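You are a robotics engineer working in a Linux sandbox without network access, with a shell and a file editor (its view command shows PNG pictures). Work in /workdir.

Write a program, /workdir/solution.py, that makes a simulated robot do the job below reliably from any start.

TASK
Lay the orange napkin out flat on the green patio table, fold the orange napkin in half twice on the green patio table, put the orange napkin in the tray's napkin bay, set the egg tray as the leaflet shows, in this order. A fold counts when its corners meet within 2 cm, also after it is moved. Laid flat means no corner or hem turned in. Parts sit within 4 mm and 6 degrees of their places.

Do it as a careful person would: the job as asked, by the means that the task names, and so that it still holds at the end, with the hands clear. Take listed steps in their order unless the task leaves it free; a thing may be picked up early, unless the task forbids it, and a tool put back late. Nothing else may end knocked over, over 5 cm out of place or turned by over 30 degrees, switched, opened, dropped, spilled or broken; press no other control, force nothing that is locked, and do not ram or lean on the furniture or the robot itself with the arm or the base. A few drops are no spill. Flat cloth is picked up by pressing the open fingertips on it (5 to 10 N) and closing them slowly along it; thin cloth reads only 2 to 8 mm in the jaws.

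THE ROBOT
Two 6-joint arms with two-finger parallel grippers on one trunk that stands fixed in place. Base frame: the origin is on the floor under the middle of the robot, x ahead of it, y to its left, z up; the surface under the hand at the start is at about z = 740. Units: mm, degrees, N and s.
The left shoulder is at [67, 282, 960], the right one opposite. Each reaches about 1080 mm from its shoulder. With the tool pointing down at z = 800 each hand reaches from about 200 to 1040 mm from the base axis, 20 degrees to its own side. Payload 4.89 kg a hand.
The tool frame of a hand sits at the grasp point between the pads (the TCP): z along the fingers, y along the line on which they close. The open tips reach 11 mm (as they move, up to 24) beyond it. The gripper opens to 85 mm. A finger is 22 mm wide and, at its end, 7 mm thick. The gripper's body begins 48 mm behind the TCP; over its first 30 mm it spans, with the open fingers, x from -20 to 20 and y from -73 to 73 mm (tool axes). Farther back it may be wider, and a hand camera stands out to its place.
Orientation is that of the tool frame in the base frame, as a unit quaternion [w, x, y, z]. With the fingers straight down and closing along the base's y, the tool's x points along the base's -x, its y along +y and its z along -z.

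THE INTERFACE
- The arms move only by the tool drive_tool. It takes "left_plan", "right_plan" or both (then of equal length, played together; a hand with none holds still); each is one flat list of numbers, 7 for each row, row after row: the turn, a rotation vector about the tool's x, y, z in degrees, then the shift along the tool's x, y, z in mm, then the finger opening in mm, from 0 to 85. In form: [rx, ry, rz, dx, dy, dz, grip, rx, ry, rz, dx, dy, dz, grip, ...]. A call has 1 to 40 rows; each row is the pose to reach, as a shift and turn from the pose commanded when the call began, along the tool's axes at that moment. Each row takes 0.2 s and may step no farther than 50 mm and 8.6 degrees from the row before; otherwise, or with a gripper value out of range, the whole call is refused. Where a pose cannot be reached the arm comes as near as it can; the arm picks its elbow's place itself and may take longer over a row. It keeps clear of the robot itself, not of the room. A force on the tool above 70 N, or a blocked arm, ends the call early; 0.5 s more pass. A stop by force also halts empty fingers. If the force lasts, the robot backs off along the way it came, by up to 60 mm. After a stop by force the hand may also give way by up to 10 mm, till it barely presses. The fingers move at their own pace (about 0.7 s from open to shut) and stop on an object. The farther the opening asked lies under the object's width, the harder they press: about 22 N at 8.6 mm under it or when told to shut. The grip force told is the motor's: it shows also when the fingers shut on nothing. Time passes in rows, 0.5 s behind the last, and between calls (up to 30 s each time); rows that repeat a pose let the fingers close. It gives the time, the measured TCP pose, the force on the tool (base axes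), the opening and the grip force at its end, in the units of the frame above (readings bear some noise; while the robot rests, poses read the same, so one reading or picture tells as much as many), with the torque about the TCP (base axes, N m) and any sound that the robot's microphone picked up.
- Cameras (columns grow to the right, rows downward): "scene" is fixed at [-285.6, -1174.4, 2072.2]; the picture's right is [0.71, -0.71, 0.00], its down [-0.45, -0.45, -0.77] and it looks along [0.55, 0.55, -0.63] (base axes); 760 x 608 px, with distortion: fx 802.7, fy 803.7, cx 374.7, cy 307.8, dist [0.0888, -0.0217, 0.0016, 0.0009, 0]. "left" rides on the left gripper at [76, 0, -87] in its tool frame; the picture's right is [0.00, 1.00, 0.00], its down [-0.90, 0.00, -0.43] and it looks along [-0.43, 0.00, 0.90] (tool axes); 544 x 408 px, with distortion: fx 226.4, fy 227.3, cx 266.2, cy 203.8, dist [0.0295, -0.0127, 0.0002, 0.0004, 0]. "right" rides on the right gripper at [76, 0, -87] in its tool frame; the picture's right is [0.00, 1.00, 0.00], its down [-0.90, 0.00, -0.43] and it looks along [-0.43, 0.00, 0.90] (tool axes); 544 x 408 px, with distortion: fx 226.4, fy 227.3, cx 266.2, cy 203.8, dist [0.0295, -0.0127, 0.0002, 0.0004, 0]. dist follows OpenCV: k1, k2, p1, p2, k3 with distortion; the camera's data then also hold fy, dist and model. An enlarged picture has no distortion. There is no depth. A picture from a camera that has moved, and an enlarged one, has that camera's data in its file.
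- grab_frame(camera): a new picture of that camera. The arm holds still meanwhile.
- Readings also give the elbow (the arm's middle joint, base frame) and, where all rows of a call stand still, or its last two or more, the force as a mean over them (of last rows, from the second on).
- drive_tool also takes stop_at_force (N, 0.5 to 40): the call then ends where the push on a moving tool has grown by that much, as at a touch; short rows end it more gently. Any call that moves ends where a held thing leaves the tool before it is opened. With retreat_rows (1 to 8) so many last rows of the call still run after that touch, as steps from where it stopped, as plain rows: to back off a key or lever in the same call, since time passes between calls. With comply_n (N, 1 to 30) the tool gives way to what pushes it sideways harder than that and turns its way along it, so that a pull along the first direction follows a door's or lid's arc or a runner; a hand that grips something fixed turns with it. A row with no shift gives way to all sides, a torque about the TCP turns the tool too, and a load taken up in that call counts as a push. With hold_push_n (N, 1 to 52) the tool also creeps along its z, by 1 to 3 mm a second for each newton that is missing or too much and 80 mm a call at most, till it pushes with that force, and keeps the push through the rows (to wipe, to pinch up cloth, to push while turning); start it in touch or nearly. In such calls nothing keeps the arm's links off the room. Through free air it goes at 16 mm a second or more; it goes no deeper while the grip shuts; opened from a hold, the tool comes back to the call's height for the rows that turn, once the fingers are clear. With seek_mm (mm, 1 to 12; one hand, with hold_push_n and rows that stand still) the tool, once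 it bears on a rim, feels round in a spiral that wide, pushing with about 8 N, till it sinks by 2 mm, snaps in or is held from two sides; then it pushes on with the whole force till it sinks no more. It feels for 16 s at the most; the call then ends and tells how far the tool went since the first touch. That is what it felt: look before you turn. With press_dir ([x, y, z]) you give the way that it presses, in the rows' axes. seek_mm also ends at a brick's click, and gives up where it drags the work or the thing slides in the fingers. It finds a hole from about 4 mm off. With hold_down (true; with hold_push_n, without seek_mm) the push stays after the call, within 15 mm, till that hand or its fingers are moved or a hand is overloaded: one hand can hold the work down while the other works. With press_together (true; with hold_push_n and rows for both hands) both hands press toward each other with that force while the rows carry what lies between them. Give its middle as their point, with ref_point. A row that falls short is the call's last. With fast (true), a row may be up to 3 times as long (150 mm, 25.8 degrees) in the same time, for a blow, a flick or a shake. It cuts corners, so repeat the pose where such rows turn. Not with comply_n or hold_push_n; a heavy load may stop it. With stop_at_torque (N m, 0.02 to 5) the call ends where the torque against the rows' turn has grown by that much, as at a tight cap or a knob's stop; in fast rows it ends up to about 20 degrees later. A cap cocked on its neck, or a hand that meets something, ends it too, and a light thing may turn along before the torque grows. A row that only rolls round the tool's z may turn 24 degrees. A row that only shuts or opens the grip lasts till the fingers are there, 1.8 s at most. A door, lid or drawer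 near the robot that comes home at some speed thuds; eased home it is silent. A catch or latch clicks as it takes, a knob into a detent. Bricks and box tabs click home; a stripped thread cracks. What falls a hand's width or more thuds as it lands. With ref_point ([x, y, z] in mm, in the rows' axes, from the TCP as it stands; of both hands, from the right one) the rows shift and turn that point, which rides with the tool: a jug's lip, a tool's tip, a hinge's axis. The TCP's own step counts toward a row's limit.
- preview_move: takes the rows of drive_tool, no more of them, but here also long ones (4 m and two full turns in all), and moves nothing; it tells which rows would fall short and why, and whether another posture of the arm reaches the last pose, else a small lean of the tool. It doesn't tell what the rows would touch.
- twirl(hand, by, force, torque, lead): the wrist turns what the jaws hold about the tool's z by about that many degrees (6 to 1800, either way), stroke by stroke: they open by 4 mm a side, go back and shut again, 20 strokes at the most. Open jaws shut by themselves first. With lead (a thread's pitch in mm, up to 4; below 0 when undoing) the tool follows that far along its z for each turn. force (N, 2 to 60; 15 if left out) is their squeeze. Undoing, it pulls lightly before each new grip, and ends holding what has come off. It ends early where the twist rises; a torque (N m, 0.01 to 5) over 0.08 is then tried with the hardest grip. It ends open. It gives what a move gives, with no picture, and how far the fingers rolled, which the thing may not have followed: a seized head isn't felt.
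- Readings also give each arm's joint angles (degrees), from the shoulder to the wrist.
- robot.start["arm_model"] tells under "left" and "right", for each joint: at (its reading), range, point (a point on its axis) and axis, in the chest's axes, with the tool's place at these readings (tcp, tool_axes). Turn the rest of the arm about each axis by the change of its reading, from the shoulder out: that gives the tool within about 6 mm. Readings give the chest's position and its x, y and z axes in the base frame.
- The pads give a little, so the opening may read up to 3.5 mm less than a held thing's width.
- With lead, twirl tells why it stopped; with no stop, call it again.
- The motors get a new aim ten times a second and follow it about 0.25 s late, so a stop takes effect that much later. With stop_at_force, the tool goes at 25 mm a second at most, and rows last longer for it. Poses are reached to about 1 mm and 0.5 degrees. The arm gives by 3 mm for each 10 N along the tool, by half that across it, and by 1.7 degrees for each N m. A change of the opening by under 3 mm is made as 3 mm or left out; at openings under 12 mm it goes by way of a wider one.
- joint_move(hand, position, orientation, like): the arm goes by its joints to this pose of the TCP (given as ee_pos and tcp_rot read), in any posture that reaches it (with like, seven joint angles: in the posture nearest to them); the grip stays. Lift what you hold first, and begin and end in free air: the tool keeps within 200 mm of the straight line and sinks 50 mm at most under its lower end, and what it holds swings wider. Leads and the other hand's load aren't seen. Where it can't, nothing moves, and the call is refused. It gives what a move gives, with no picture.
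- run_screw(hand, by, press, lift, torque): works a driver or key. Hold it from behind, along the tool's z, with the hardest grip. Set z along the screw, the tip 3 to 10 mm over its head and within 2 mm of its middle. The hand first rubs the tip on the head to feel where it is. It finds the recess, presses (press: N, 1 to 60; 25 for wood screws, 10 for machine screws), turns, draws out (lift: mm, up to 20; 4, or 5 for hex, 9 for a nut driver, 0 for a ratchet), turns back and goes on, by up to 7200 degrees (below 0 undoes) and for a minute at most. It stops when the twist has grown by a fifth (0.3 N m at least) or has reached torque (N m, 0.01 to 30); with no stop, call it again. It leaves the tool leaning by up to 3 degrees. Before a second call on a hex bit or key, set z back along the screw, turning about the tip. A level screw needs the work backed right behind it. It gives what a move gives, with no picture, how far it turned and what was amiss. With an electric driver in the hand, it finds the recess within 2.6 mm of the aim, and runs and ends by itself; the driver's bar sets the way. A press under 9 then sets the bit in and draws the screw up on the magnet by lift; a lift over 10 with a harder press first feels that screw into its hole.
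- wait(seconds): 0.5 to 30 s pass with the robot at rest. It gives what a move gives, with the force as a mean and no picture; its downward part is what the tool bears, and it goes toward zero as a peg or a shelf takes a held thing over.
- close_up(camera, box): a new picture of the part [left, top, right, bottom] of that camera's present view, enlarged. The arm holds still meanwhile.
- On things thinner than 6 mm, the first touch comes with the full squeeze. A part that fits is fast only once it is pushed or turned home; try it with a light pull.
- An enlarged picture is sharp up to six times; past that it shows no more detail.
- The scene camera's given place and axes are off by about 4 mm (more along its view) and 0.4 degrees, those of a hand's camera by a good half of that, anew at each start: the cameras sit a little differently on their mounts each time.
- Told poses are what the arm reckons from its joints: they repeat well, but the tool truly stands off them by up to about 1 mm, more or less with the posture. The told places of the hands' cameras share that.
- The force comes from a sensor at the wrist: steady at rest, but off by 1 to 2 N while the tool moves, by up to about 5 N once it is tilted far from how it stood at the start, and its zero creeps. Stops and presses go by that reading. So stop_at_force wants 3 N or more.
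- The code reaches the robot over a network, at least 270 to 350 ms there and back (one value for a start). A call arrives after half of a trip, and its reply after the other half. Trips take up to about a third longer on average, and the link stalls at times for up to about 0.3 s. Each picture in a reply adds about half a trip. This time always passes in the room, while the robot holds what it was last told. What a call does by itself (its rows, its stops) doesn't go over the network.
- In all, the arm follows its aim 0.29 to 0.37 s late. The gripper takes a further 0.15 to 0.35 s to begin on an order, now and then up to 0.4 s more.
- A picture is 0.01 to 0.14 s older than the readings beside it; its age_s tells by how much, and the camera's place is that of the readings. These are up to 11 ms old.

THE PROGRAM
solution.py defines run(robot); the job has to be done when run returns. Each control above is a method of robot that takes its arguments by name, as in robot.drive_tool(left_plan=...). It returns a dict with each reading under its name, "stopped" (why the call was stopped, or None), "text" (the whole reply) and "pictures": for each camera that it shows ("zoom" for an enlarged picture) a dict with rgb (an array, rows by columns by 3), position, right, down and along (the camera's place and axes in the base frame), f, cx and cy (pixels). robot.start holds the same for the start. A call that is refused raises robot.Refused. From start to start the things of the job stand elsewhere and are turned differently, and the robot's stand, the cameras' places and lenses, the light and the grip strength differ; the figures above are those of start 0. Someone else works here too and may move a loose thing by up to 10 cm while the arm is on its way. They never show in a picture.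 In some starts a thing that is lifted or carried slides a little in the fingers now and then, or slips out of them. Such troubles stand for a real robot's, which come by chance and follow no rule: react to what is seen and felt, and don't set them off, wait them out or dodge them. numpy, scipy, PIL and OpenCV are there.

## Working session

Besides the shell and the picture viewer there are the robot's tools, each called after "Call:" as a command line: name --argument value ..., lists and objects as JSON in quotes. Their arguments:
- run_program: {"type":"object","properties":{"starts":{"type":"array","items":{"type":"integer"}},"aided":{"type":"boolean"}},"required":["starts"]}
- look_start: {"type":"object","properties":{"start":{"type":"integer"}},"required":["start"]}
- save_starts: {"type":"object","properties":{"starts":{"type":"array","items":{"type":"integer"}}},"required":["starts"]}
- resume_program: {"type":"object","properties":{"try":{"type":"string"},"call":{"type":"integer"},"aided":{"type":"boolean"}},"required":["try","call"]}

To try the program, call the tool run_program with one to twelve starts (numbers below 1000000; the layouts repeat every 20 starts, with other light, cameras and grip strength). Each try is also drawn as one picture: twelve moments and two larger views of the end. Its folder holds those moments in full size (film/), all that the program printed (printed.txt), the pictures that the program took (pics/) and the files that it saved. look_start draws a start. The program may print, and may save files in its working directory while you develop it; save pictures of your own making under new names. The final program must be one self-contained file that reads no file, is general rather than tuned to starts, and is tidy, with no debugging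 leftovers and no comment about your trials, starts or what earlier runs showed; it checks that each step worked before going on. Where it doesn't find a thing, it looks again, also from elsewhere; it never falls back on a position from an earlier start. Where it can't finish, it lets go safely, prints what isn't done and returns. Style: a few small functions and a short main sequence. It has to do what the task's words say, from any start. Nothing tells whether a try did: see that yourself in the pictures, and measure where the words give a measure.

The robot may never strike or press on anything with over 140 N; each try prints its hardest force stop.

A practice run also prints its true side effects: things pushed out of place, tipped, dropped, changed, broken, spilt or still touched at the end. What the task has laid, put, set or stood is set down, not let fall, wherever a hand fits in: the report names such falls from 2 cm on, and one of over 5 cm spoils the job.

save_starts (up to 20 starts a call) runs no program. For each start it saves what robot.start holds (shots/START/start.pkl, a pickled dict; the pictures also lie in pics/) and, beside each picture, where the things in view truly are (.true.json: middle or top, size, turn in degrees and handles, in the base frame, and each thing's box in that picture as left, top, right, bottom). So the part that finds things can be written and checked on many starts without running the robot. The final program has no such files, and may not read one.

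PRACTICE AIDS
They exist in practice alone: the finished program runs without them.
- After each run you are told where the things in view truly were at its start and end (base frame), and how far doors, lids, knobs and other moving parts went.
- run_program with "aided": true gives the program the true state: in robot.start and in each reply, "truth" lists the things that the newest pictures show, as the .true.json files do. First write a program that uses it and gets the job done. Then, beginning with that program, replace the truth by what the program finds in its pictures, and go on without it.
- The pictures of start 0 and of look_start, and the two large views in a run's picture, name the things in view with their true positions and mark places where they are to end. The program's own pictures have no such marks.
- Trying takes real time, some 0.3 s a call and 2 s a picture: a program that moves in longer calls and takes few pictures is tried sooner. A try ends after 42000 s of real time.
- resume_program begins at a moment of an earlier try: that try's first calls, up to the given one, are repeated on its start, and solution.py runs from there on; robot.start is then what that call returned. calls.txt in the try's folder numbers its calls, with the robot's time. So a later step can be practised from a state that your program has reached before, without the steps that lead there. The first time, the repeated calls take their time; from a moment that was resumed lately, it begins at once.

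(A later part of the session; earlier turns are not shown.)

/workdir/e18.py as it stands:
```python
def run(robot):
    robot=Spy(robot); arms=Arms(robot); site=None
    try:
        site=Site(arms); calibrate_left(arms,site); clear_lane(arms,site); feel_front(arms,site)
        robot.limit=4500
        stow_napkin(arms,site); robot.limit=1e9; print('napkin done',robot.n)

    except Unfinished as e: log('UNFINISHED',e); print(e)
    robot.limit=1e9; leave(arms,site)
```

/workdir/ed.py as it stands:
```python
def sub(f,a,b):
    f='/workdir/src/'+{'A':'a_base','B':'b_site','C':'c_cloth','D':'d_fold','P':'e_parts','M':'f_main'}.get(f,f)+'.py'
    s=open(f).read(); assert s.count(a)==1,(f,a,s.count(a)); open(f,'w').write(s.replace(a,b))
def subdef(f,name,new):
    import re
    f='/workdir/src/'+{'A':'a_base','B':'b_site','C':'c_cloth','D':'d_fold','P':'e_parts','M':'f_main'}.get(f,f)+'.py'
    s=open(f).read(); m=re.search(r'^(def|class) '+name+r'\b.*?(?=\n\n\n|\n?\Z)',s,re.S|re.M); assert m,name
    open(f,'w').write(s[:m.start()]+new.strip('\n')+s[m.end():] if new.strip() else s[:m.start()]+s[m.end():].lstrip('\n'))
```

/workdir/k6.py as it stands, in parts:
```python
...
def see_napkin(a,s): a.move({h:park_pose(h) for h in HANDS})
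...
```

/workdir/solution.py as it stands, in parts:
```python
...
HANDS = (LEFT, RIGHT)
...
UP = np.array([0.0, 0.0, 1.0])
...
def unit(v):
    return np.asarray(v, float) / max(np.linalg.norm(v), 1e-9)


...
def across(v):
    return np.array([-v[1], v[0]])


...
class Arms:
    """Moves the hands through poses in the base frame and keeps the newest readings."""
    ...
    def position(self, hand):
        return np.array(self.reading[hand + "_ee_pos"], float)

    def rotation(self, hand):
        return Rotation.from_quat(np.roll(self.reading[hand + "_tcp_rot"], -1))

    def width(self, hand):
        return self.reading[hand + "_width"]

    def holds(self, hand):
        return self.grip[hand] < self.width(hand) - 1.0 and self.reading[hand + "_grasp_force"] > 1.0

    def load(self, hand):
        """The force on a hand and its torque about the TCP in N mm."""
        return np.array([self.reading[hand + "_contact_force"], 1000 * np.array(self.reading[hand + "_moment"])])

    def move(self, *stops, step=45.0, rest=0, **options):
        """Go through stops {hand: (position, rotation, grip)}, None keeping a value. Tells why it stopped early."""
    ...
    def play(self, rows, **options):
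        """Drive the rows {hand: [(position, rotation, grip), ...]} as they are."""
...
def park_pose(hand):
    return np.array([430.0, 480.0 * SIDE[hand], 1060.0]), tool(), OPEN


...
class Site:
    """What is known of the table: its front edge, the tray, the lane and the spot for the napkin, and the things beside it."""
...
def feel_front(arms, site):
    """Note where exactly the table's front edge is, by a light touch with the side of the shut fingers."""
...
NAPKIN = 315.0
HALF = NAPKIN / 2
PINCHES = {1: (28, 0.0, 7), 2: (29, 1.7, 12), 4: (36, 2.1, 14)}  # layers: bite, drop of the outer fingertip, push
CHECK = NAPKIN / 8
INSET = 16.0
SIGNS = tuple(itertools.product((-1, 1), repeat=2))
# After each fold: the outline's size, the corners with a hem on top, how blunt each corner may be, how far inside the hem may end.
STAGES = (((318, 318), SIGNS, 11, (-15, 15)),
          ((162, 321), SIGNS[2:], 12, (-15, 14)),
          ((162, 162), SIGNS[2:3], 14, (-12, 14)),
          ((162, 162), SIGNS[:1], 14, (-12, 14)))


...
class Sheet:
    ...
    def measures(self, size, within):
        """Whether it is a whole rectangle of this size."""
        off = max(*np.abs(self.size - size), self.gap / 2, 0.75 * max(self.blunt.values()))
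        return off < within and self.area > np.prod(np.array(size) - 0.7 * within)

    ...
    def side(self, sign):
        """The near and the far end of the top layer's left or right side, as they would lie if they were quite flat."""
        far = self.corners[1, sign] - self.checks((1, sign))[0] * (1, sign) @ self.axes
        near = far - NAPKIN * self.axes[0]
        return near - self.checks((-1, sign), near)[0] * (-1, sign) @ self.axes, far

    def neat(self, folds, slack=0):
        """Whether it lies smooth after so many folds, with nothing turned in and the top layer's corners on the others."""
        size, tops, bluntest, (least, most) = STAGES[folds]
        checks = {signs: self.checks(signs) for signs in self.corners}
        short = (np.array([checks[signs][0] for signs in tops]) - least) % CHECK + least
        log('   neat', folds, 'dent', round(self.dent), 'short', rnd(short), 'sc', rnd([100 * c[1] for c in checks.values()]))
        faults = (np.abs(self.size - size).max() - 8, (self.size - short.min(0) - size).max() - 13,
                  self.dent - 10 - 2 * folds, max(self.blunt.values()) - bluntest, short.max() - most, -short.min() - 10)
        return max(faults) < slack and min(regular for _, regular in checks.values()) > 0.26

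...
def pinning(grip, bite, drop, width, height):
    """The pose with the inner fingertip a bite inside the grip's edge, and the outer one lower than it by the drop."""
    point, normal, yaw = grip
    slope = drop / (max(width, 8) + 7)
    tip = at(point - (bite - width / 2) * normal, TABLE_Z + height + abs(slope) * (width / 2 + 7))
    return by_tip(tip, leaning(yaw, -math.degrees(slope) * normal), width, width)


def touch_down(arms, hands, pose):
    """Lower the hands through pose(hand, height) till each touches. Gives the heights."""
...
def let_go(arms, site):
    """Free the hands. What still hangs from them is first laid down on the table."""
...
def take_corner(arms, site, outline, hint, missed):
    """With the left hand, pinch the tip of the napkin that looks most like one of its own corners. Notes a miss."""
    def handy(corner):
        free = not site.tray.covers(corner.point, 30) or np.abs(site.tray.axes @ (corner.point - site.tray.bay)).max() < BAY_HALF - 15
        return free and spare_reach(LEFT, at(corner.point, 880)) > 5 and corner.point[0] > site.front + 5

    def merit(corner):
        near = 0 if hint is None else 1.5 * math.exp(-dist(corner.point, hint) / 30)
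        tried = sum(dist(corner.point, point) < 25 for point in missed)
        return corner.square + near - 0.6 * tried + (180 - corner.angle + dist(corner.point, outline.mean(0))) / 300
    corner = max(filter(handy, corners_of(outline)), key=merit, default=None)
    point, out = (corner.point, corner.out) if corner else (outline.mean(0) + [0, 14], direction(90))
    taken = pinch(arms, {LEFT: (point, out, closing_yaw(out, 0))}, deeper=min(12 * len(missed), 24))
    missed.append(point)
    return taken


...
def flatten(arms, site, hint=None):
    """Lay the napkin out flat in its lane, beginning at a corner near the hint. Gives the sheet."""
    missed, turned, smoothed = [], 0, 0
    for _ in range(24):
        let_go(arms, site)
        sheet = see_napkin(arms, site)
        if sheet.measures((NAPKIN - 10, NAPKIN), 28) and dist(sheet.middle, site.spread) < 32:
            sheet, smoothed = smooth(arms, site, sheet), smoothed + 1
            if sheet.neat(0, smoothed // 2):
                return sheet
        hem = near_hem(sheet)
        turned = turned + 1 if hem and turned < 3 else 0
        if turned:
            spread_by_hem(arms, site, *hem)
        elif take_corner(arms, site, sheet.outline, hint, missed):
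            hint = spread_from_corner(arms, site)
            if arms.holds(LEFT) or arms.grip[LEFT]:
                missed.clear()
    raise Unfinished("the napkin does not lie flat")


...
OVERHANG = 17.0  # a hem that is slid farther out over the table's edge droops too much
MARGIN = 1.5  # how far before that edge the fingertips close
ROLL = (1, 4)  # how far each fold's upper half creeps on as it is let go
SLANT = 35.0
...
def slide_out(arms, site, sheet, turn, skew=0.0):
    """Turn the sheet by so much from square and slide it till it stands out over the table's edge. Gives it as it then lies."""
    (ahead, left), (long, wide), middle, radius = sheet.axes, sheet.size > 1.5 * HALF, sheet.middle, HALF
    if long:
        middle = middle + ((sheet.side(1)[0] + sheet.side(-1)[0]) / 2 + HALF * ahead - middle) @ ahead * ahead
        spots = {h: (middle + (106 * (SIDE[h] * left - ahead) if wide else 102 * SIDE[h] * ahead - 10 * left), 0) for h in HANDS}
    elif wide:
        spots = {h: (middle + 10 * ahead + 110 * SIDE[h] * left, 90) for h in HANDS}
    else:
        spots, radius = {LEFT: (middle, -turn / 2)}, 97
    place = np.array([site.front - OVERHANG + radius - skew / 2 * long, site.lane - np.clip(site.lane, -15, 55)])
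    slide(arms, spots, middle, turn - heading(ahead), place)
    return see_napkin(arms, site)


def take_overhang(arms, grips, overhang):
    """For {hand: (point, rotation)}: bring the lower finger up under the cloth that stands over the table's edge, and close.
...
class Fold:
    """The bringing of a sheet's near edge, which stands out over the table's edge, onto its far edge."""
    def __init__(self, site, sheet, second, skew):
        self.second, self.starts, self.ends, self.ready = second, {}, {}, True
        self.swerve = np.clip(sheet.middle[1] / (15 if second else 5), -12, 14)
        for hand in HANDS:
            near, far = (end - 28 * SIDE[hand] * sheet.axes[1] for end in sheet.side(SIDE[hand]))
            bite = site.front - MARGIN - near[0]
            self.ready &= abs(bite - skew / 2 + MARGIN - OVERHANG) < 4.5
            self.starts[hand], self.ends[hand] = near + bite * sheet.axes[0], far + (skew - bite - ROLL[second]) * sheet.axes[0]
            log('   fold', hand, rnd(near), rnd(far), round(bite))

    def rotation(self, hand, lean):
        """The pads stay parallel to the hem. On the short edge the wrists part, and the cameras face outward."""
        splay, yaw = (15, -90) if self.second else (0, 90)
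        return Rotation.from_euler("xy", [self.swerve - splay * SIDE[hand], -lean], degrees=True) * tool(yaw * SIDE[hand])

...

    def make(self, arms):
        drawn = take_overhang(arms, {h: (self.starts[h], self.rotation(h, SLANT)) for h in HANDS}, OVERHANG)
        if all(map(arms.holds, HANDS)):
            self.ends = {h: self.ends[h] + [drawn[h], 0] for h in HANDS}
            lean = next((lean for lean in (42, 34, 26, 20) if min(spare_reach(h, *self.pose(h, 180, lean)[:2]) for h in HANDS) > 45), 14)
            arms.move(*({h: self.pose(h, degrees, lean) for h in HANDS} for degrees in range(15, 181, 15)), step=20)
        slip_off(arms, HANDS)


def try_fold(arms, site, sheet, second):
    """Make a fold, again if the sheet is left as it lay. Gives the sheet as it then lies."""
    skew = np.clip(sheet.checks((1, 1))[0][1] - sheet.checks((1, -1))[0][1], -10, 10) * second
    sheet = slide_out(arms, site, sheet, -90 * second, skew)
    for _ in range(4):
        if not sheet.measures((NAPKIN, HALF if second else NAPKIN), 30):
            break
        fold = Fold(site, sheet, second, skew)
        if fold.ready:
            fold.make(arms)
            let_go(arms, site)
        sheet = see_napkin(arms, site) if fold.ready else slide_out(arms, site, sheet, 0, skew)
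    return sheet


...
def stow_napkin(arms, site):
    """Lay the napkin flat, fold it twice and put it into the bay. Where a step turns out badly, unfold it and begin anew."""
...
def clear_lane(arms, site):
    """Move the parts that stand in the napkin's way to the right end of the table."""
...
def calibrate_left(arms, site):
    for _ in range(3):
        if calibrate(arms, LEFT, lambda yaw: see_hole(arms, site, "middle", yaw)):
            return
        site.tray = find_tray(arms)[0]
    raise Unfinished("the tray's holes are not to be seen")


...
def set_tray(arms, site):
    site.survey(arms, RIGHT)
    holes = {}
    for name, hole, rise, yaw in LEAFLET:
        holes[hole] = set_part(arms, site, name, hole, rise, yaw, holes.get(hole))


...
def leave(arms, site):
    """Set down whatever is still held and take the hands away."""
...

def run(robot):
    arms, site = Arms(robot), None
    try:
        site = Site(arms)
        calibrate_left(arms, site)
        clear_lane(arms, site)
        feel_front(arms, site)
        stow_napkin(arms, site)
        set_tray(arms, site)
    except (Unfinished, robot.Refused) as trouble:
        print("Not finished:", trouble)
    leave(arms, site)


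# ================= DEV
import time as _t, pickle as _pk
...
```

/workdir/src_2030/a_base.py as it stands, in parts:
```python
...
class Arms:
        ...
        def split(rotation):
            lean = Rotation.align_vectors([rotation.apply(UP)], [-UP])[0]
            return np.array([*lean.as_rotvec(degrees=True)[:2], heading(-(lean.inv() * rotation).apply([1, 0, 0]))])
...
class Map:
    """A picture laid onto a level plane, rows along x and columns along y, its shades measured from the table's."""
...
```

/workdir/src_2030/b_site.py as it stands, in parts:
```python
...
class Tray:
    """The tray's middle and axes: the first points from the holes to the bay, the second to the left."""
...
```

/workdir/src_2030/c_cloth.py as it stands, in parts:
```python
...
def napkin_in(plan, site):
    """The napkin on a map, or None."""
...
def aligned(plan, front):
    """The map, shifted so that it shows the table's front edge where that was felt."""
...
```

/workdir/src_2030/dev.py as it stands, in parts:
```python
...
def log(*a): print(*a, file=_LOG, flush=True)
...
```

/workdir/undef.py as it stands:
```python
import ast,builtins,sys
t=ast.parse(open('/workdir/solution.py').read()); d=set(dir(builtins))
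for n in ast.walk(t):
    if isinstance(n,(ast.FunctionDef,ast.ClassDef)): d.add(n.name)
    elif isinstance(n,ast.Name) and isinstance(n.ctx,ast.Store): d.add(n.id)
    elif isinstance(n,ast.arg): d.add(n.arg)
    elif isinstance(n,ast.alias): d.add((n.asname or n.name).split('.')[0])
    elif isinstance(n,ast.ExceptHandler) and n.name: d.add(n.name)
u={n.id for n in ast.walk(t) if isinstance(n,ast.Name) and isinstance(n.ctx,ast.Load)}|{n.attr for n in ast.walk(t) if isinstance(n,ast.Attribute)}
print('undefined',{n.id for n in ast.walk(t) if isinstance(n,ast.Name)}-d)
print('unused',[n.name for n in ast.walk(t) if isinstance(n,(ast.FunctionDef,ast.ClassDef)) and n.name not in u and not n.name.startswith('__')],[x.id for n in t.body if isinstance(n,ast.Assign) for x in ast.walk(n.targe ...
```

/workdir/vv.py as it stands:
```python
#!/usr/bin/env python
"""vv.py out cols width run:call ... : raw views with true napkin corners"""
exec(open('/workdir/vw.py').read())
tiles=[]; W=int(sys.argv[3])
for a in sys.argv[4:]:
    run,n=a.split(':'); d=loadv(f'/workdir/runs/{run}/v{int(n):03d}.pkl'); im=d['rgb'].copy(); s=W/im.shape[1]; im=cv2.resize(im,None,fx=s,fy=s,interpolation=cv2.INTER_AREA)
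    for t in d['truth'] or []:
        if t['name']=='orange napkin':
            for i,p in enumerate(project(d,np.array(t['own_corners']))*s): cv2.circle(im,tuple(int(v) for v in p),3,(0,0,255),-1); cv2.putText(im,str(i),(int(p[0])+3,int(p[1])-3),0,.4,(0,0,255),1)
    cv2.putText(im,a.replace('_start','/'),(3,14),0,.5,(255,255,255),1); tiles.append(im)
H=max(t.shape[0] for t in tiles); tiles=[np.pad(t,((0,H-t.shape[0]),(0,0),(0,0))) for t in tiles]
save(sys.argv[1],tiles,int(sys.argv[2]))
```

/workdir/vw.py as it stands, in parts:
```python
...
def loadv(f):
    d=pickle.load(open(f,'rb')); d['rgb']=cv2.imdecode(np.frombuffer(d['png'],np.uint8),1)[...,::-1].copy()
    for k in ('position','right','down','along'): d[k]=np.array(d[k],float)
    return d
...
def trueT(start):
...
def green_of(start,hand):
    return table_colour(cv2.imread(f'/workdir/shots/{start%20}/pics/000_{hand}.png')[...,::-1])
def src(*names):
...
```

```bash
cd /workdir && cat > /tmp/ch1.py <<'EOF'
from ed import *
# --- single-layer pinch only
sub('A','''    def load(self, hand):
        """The force on a hand and its torque about the TCP in N mm."""
        return np.array([self.reading[hand + "_contact_force"], 1000 * np.array(self.reading[hand + "_moment"])])

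''','')
sub('C','''PINCHES = {1: (28, 0.0, 7), 2: (29, 1.7, 12), 4: (36, 2.1, 14)}  # layers: bite, drop of the outer fingertip, push
''','')
subdef('C','pinch','''
def pinch(arms, grips, bite=28):
    """For {hand: (point on the edge, outward normal, yaw)}: pin the cloth with one fingertip and draw the other up to it."""
    def pose(hand, height, width=bite + 8):
        return pinning(grips[hand], bite, 0.0, width, height)
    idle = {h: park_pose(h) for h in HANDS if not arms.holds(h)}
    arms.move(*({**idle, **{h: pose(h, height) for h in grips}} for height in (130, 36)))
    floor = touch_down(arms, grips, pose)
    if max(floor.values()) > 16:
        return False
    widths = [*np.linspace(bite + 8, 0, 9)[1:], 0]
    arms.play({h: [pose(h, floor[h], w) for w in widths] for h in grips}, hold_push_n=7)
    arms.move({h: (arms.position(h) + 1.5 * UP, None, None) for h in grips}, rest=2)
    return all(map(arms.holds, grips))
''')
sub('C','deeper=min(12 * len(missed), 24))','28 + min(12 * len(missed), 24))')
# --- neatness
sub('C','''# After each fold: the outline's size, the corners with a hem on top, how blunt each corner may be, how far inside the hem may end.
STAGES = (((318, 318), SIGNS, 11, (-15, 15)),
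          ((162, 321), SIGNS[2:], 12, (-15, 14)),
          ((162, 162), SIGNS[2:3], 14, (-12, 14)),
          ((162, 162), SIGNS[:1], 14, (-12, 14)))
''','''PATIENCE = 4500.0  # seconds after which the napkin is not begun anew
# Flat, after each fold and in the bay: the outline's size, the corners with a hem on top, how blunt these may be,
# how far inside them the hem may end, and how much more uneven the creased sides may be.
STAGES = (((318, 318), SIGNS, 11, (-15, 15), 0),
          ((162, 321), SIGNS[2:], 12, (-15, 14), 2),
          ((162, 162), SIGNS[2:3], 14, (-12, 14), 5),
          ((160, 160), SIGNS[:1], 14, (-12, 14), 8))
''')
sub('C','''    def neat(self, folds, slack=0):
        """Whether it lies smooth after so many folds, with nothing turned in and the top layer's corners on the others."""
        size, tops, bluntest, (least, most) = STAGES[folds]
''','''    def neat(self, stage, slack=0):
        """Whether it lies as it should at a stage: smooth, with nothing turned in and the top layer's corners on the others."""
        size, tops, bluntest, (least, most), uneven = STAGES[stage]
''')
sub('C',"log('   neat', folds,","log('   neat', stage,")
sub('C','''        faults = (np.abs(self.size - size).max() - 8, (self.size - short.min(0) - size).max() - 13,
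                  self.dent - 10 - 2 * folds, max(self.blunt.values()) - bluntest, short.max() - most, -short.min() - 10)
''','''        blunt = max(gap - uneven * (signs not in tops) for signs, gap in self.blunt.items())
        faults = (np.abs(self.size - size).max() - 8 - uneven / 3, (self.size - short.min(0) - size).max() - 13 - uneven / 3,
                  self.dent - 10 - uneven, blunt - bluntest, short.max() - most, -short.min() - 10)
''')
sub('C','''    for _ in range(24):
        let_go(arms, site)
        sheet = see_napkin''','''    while arms.reading["time"] < PATIENCE:
        let_go(arms, site)
        sheet = see_napkin''')
# --- folding
sub('D','ROLL = (1, 4)','ROLL = (0, 4)')
sub('D','''    if long:
        middle = middle + ((sheet.side(1)[0] + sheet.side(-1)[0]) / 2 + HALF * ahead - middle) @ ahead * ahead
''','''    if long:
        ends = np.array([sheet.side(sign)[0] for sign in (1, -1)])
        ahead = across(unit(ends[1] - ends[0])) if wide else ahead
        middle = middle + (ends.mean(0) + HALF * ahead - middle) @ ahead * ahead
''')
sub('D','self.second, self.starts, self.ends, self.ready = second, {}, {}, True','self.second, self.starts, self.ends, self.off = second, {}, {}, 0.0')
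sub('D','self.ready &= abs(bite - skew / 2 + MARGIN - OVERHANG) < 4.5','self.off = max(self.off, abs(bite - skew / 2 + MARGIN - OVERHANG))')
sub('D','''    def make(self, arms):
        drawn = take_overhang(arms, {h: (self.starts[h], self.rotation(h, SLANT)) for h in HANDS}, OVERHANG)
        if all(map(arms.holds, HANDS)):
''','''    def make(self, arms):
        """Swing the edge over, unless a hand has missed it or holds a single hem doubled."""
        drawn = take_overhang(arms, {h: (self.starts[h], self.rotation(h, SLANT)) for h in HANDS}, OVERHANG)
        if all(arms.holds(h) and (self.second or arms.width(h) < 2.65) for h in HANDS):
''')
sub('D','''    for _ in range(4):
        if not sheet.measures((NAPKIN, HALF if second else NAPKIN), 30):
            break
        fold = Fold(site, sheet, second, skew)
        if fold.ready:
            fold.make(arms)
            let_go(arms, site)
        sheet = see_napkin(arms, site) if fold.ready else slide_out(arms, site, sheet, 0, skew)
    return sheet
''','''    for tolerance in (4.5, 5, 6, 7):
        if not sheet.measures((NAPKIN, HALF if second else NAPKIN), 30):
            break
        fold = Fold(site, sheet, second, skew)
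        if fold.off < tolerance:
            fold.make(arms)
            let_go(arms, site)
            sheet = see_napkin(arms, site)
        else:
            sheet = slide_out(arms, site, sheet, 0, skew)
    return sheet
''')
subdef('M','run','''
def run(robot):
    arms, site, undone = Arms(robot), None, ["fold the napkin and put it in the bay", "set the egg tray"]
    try:
        site = Site(arms)
        calibrate_left(arms, site)
        clear_lane(arms, site)
        feel_front(arms, site)
        stow_napkin(arms, site)
        undone.pop(0)
        set_tray(arms, site)
    except (Unfinished, robot.Refused) as trouble:
        print(f"Not done: {'; '.join(undone)} ({trouble})")
    leave(arms, site)
''')
EOF
PYTHONPATH=. python /tmp/ch1.py && cat > mk.sh <<'EOF'
#!/bin/bash
# mk.sh [experiment files]: build solution.py; with an experiment the dev hooks are appended, without one the log lines are stripped
cd /workdir; if [ -z "$1" ]; then cat src/[a-z]_*.py | grep -vE '^\s*log\(' > solution.py; else cat src/[a-z]_*.py src/dev.py "$@" > solution.py; fi; python -m py_compile solution.py; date
EOF
./mk.sh && python undef.py; grep -n 'log\|rnd' solution.py; cat k6.py | head -50; python -m pyflakes solution.py 2>&1 | head
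```

```text
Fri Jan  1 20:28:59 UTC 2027
undefined set()
unused [] []
217:    """Red over green, blue over green and green itself, as logarithms."""
218:    red, green, blue = np.moveaxis(np.log(cv2.GaussianBlur(rgb.astype(np.float32), (0, 0), 0.7) + 4), -1, 0)
275:    return cv2.morphologyEx(mask.astype(np.uint8), operation, disc) > 0
exec(open('/workdir/fake.py').read())
def S(o): return Sheet(None,o)
Sheet.side=lambda s,k: (s.corners[-1,k],s.corners[1,k])
def see_napkin(a,s): a.move({h:park_pose(h) for h in HANDS})
for T in [(680,70),(680,120),(730,70),(780,120),(730,-80),(730,-30),(830,120),(880,-80),(830,20),(680,-80),(880,120)]:
    s=FSite(T); r=Fake(); a=Arms(r); a.move({h:park_pose(h) for h in HANDS}); f=s.front; y=s.lane-np.clip(s.lane,-15,55)
    slide_out(a,s,S(rect(f+30,f+348,s.lane-159,s.lane+159)),0)
    Fold(s,S(rect(f-17,f+301,y-159,y+159)),False,0).make(a); see_napkin(a,s); report(T,r); r.worst={}
    slide_out(a,s,S(rect(f+125,f+284,y-159,y+159)),-90)
    slide_out(a,s,S(rect(f-15,f+303,y-80,y+80)),0)
    Fold(s,S(rect(f-17,f+301,y-80,y+80)),True,0).make(a); see_napkin(a,s); report('  second',r); r.worst={}
    slide_out(a,s,S(rect(f+125,f+284,y-80,y+80)),-135)
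    carry_to_bay(a,s,S(poly((f-45,y),(f+68,y-113),(f+181,y),(f+68,y+113)))); report('  carry',r)
python3.13: No module named pyflakes
```

```bash
cd /workdir && head -12 fake.py | cut -c1-160; ./mk.sh e18.py >/dev/null; python k6.py 2>&1 | cut -c1-170 | tail -12; cat > /tmp/t_neat.py <<'EOF'
import re,glob,pickle,sys,json,itertools
import numpy as np
exec(open('/workdir/vw.py').read())
EOF
cat vw.py | head -30
```

```text
"""kinematic fake robot: IK error and arm clearance along what the program commands"""
exec(open('/workdir/kin.py').read())
def log(*a): pass
def rnd(v,n=0): return np.round(np.array(v,float),n).tolist()
def SNAP(a): pass
for n in ('b_site','c_cloth','d_fold','e_parts'): exec(open(f'/workdir/src/{n}.py').read())
ST=pickle.load(open('/workdir/shots/0/start.pkl','rb'))
class Fake:
    def __init__(s):
        s.start=dict(ST); s.r=dict(ST); s.q={h:None for h in HANDS}; s.worst={}
        s.pose={h:(np.array(ST[h+'_ee_pos']),Rotation.from_quat(np.roll(ST[h+'_tcp_rot'],-1))) for h in HANDS}
        for h in HANDS: s.q[h]=ik(h,*s.pose[h])[0]
(880, -80)
  second
  carry
(830, 20)
  second
  carry
(680, -80)
  second
  carry
(880, 120)
  second
  carry
import pickle,glob,sys
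exec(open('/workdir/src/a_base.py').read())
def loadv(f):
    d=pickle.load(open(f,'rb')); d['rgb']=cv2.imdecode(np.frombuffer(d['png'],np.uint8),1)[...,::-1].copy()
    for k in ('position','right','down','along'): d[k]=np.array(d[k],float)
    return d
import json
def trueT(start):
    return np.array([x for x in json.load(open(f'/workdir/shots/{start%20}/pics/000_scene.true.json'))['things'] if 'table' in x['name']][0]['top'])
def save(name,tiles,cols):
    h=max(t.shape[0] for t in tiles); w=max(t.shape[1] for t in tiles); W=np.zeros((h*((len(tiles)+cols-1)//cols),w*cols,3),np.uint8)
    for i,t in enumerate(tiles):
        t=np.clip(t,0,255).astype(np.uint8); t=t if t.ndim==3 else np.dstack([t]*3); W[i//cols*h:i//cols*h+t.shape[0],i%cols*w:i%cols*w+t.shape[1]]=t
    cv2.imwrite(name,W[...,::-1])
def green_of(start,hand):
    return table_colour(cv2.imread(f'/workdir/shots/{start%20}/pics/000_{hand}.png')[...,::-1])
def src(*names):
    for n in names: exec(open(f'/workdir/src/{n}.py').read(),globals())
def log(*a): pass
def rnd(v,n=0): return np.round(np.array(v,float),n).tolist()
```

```bash
cd /workdir && cat > t21.py <<'EOF'
"""replay the neat decisions of recorded runs with the present source"""
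exec(open('/workdir/vw.py').read()); src('b_site','c_cloth','d_fold')
import re,itertools
class S: pass
for d in sys.argv[1:]:
    L=open(d+'/log.txt').read().split('\n'); st=int(d.split('start')[1]); T=trueT(st)
    site=S(); site.tray=Tray(T[:2]+np.array([-142,338]),0,(0,0)); site.lane=T[1]+10
    site.front=float([l for l in L if l.startswith('   front')][0].split()[-1]); out=[]
    for l in L:
        if l.startswith('#'): n=int(l.split()[0][1:]); who=l.split()[1]
        if l.startswith('   neat'):
            k=int(l.split()[1]); v=loadv(f'{d}/v{n:03d}.pkl')
            if v['green'] is None: v['green']=green_of(st,v['cam'])
            c=np.array([t for t in v['truth'] if t['name']=='orange napkin'][0]['own_corners']); D=np.linalg.norm(c[:,None]-c[None],axis=2)
            g=D.max() if k>1 else min(max(D[a] for a in p) for p in (((0,1),(2,3)),((0,3),(1,2)),((0,2),(1,3)))) if k else 0
            if who=='see_bay': sh=napkin_in(Map(v,site.tray.bay-250,site.tray.bay+150,748),site)
            else:
                low,high=np.array([site.front-60,site.lane-260]),np.array([site.front+450,site.lane+220])
                sh=napkin_in(aligned(Map(v,low-[35,70],high+[70,110]),site.front),site)
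            need=next((s for s in range(-6,30) if sh.neat(k,s+2*(k==3))),99)
            if k: out.append(f'{k}:{g:.0f}/{need}')
    print(st,*out)
EOF
python t21.py runs/043_*; ./mk.sh; python undef.py
```

```text
101 1:6/-6 2:10/-6 3:18/-6
102 1:21/-1 2:23/4 1:14/-4 2:19/0
105 1:12/-2 2:13/-4 3:16/-5 1:309/99 1:12/-5 2:14/-6 3:15/-6
106 1:9/-5 2:13/-6 3:11/-6
107 1:16/-4 2:13/-6 3:20/-5 1:21/-6 2:25/-5 3:27/-6
110 1:9/-4 2:13/-6 3:10/-6
111 1:10/-3 2:11/-6 3:10/-4 1:307/99 1:9/-3 2:13/-6 3:12/99 1:10/-2 2:17/-2 1:6/-3 2:14/-3
112 1:8/-6 2:11/-4 3:8/-6
113 1:9/-5 2:10/-6 3:18/-6
116 1:8/-5 2:11/-5 3:14/-4 1:11/-4 2:11/-4 3:14/-6
118 1:10/-5 2:16/-5 3:15/-6
119 1:15/-5 2:21/1 1:288/99
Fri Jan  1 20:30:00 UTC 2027
undefined set()
unused [] []
```

```bash
cd /workdir && grep -h 'neat 3' runs/043_*/log.txt runs/039_*/log.txt; rm -f v/a.png; ./vv.py v/a.png 4 380 043_start111:353 043_start111:137 043_start105:188 043_start107:374 043_start107:339 043_start107:357 043_start102:172 043_start119:157
```

```text
   neat 3 dent 4 short [[-4, -1]] sc [31, 32, 32, 33]
   neat 3 dent 16 short [[1, 1]] sc [31, 31, 31, 31]
   neat 3 dent 6 short [[-3, 2]] sc [30, 31, 29, 29]
   neat 3 dent 7 short [[3, 1]] sc [34, 34, 33, 34]
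   neat 3 dent 10 short [[7, 1]] sc [33, 32, 33, 33]
   neat 3 dent 7 short [[-4, 3]] sc [31, 33, 33, 34]
   neat 3 dent 12 short [[-3, 9]] sc [31, 33, 32, 31]
   neat 3 dent 6 short [[3, 3]] sc [33, 33, 33, 32]
   neat 3 dent 11 short [[5, 6]] sc [32, 33, 22, 26]
   neat 3 dent 12 short [[8, 6]] sc [34, 33, 34, 33]
   neat 3 dent 6 short [[-5, 7]] sc [33, 34, 34, 34]
   neat 3 dent 12 short [[11, -1]] sc [33, 32, 33, 32]
   neat 3 dent 8 short [[8, 7]] sc [33, 33, 33, 33]
   neat 3 dent 9 short [[-2, 8]] sc [33, 33, 34, 33]
   neat 3 dent 5 short [[11, 2]] sc [33, 33, 31, 31]
   neat 3 dent 11 short [[-1, 8]] sc [31, 32, 34, 32]
   neat 3 dent 5 short [[2, 0]] sc [33, 32, 33, 33]
   neat 3 dent 8 short [[3, 9]] sc [32, 32, 31, 32]
   neat 3 dent 8 short [[1, 4]] sc [34, 31, 33, 31]
   neat 3 dent 11 short [[7, 4]] sc [30, 32, 31, 32]
   neat 3 dent 10 short [[6, 12]] sc [33, 33, 32, 32]
   neat 3 dent 12 short [[2, 6]] sc [32, 31, 33, 32]
   neat 3 dent 6 short [[2, 6]] sc [34, 34, 34, 33]
   neat 3 dent 11 short [[2, 18]] sc [30, 32, 31, 31]
```

View /workdir/v/a.png

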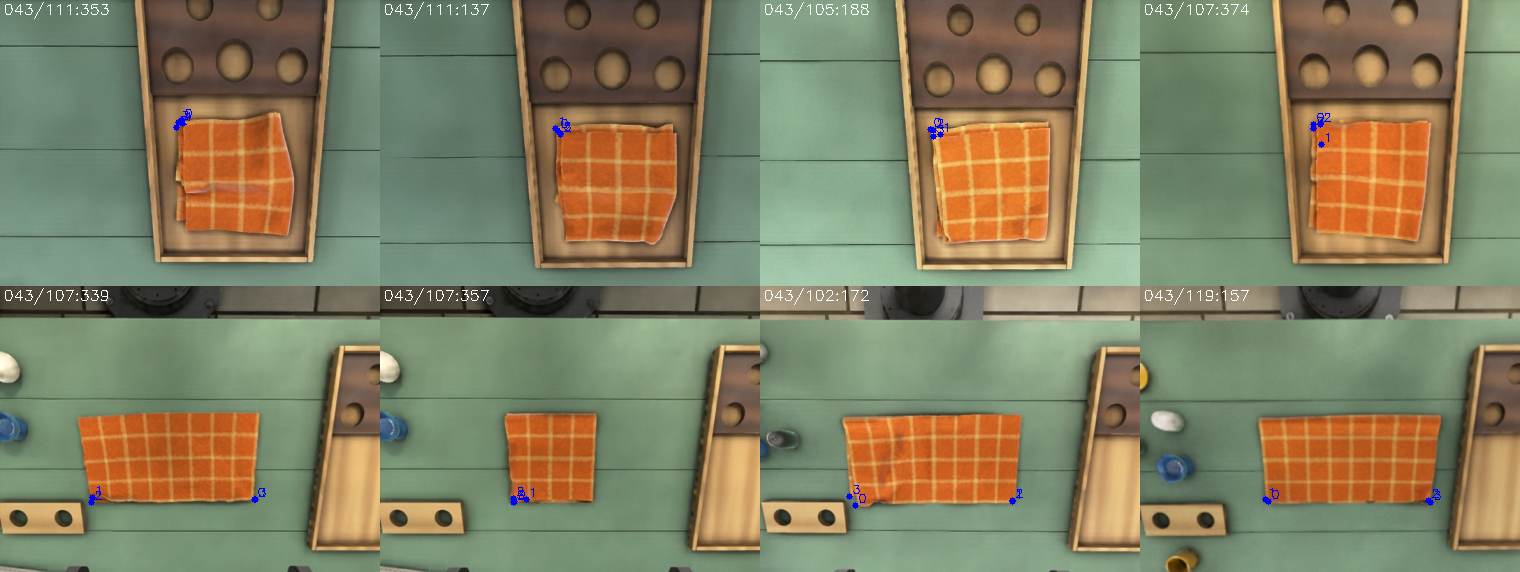

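```bash
cd /workdir && ./mk.sh && cp -r src src_2035
wc -l solution.py; grep -n '#' solution.py | grep -v -- '-----'
```

```text
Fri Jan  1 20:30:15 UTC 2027
1418 solution.py
17:CRAMPED = 640.0  # with more reach than this to spare, an arm is folded up as far as it goes
344:COLOURS = {  # the height at which a colour mostly shows, the least width of a part of it, and its test
498:PATIENCE = 4500.0  # seconds after which the napkin is not begun anew
499:# Flat, after each fold and in the bay: the outline's size, the corners with a hem on top, how blunt these may be,
500:# how far inside them the hem may end, and how much more uneven the creased sides may be.
862:SLACKS = (0, 0, 0.5, 1, 2, 3, 5, 8)  # by how much each attempt may miss a neat fold
863:OVERHANG = 17.0  # a hem that is slid farther out over the table's edge droops too much
864:MARGIN = 1.5  # how far before that edge the fingertips close
865:ROLL = (0, 4)  # how far each fold's upper half creeps on as it is let go
1075:LEAFLET = [  # part, hole, height of its foot over the tray's floor, yaw of the hand
```

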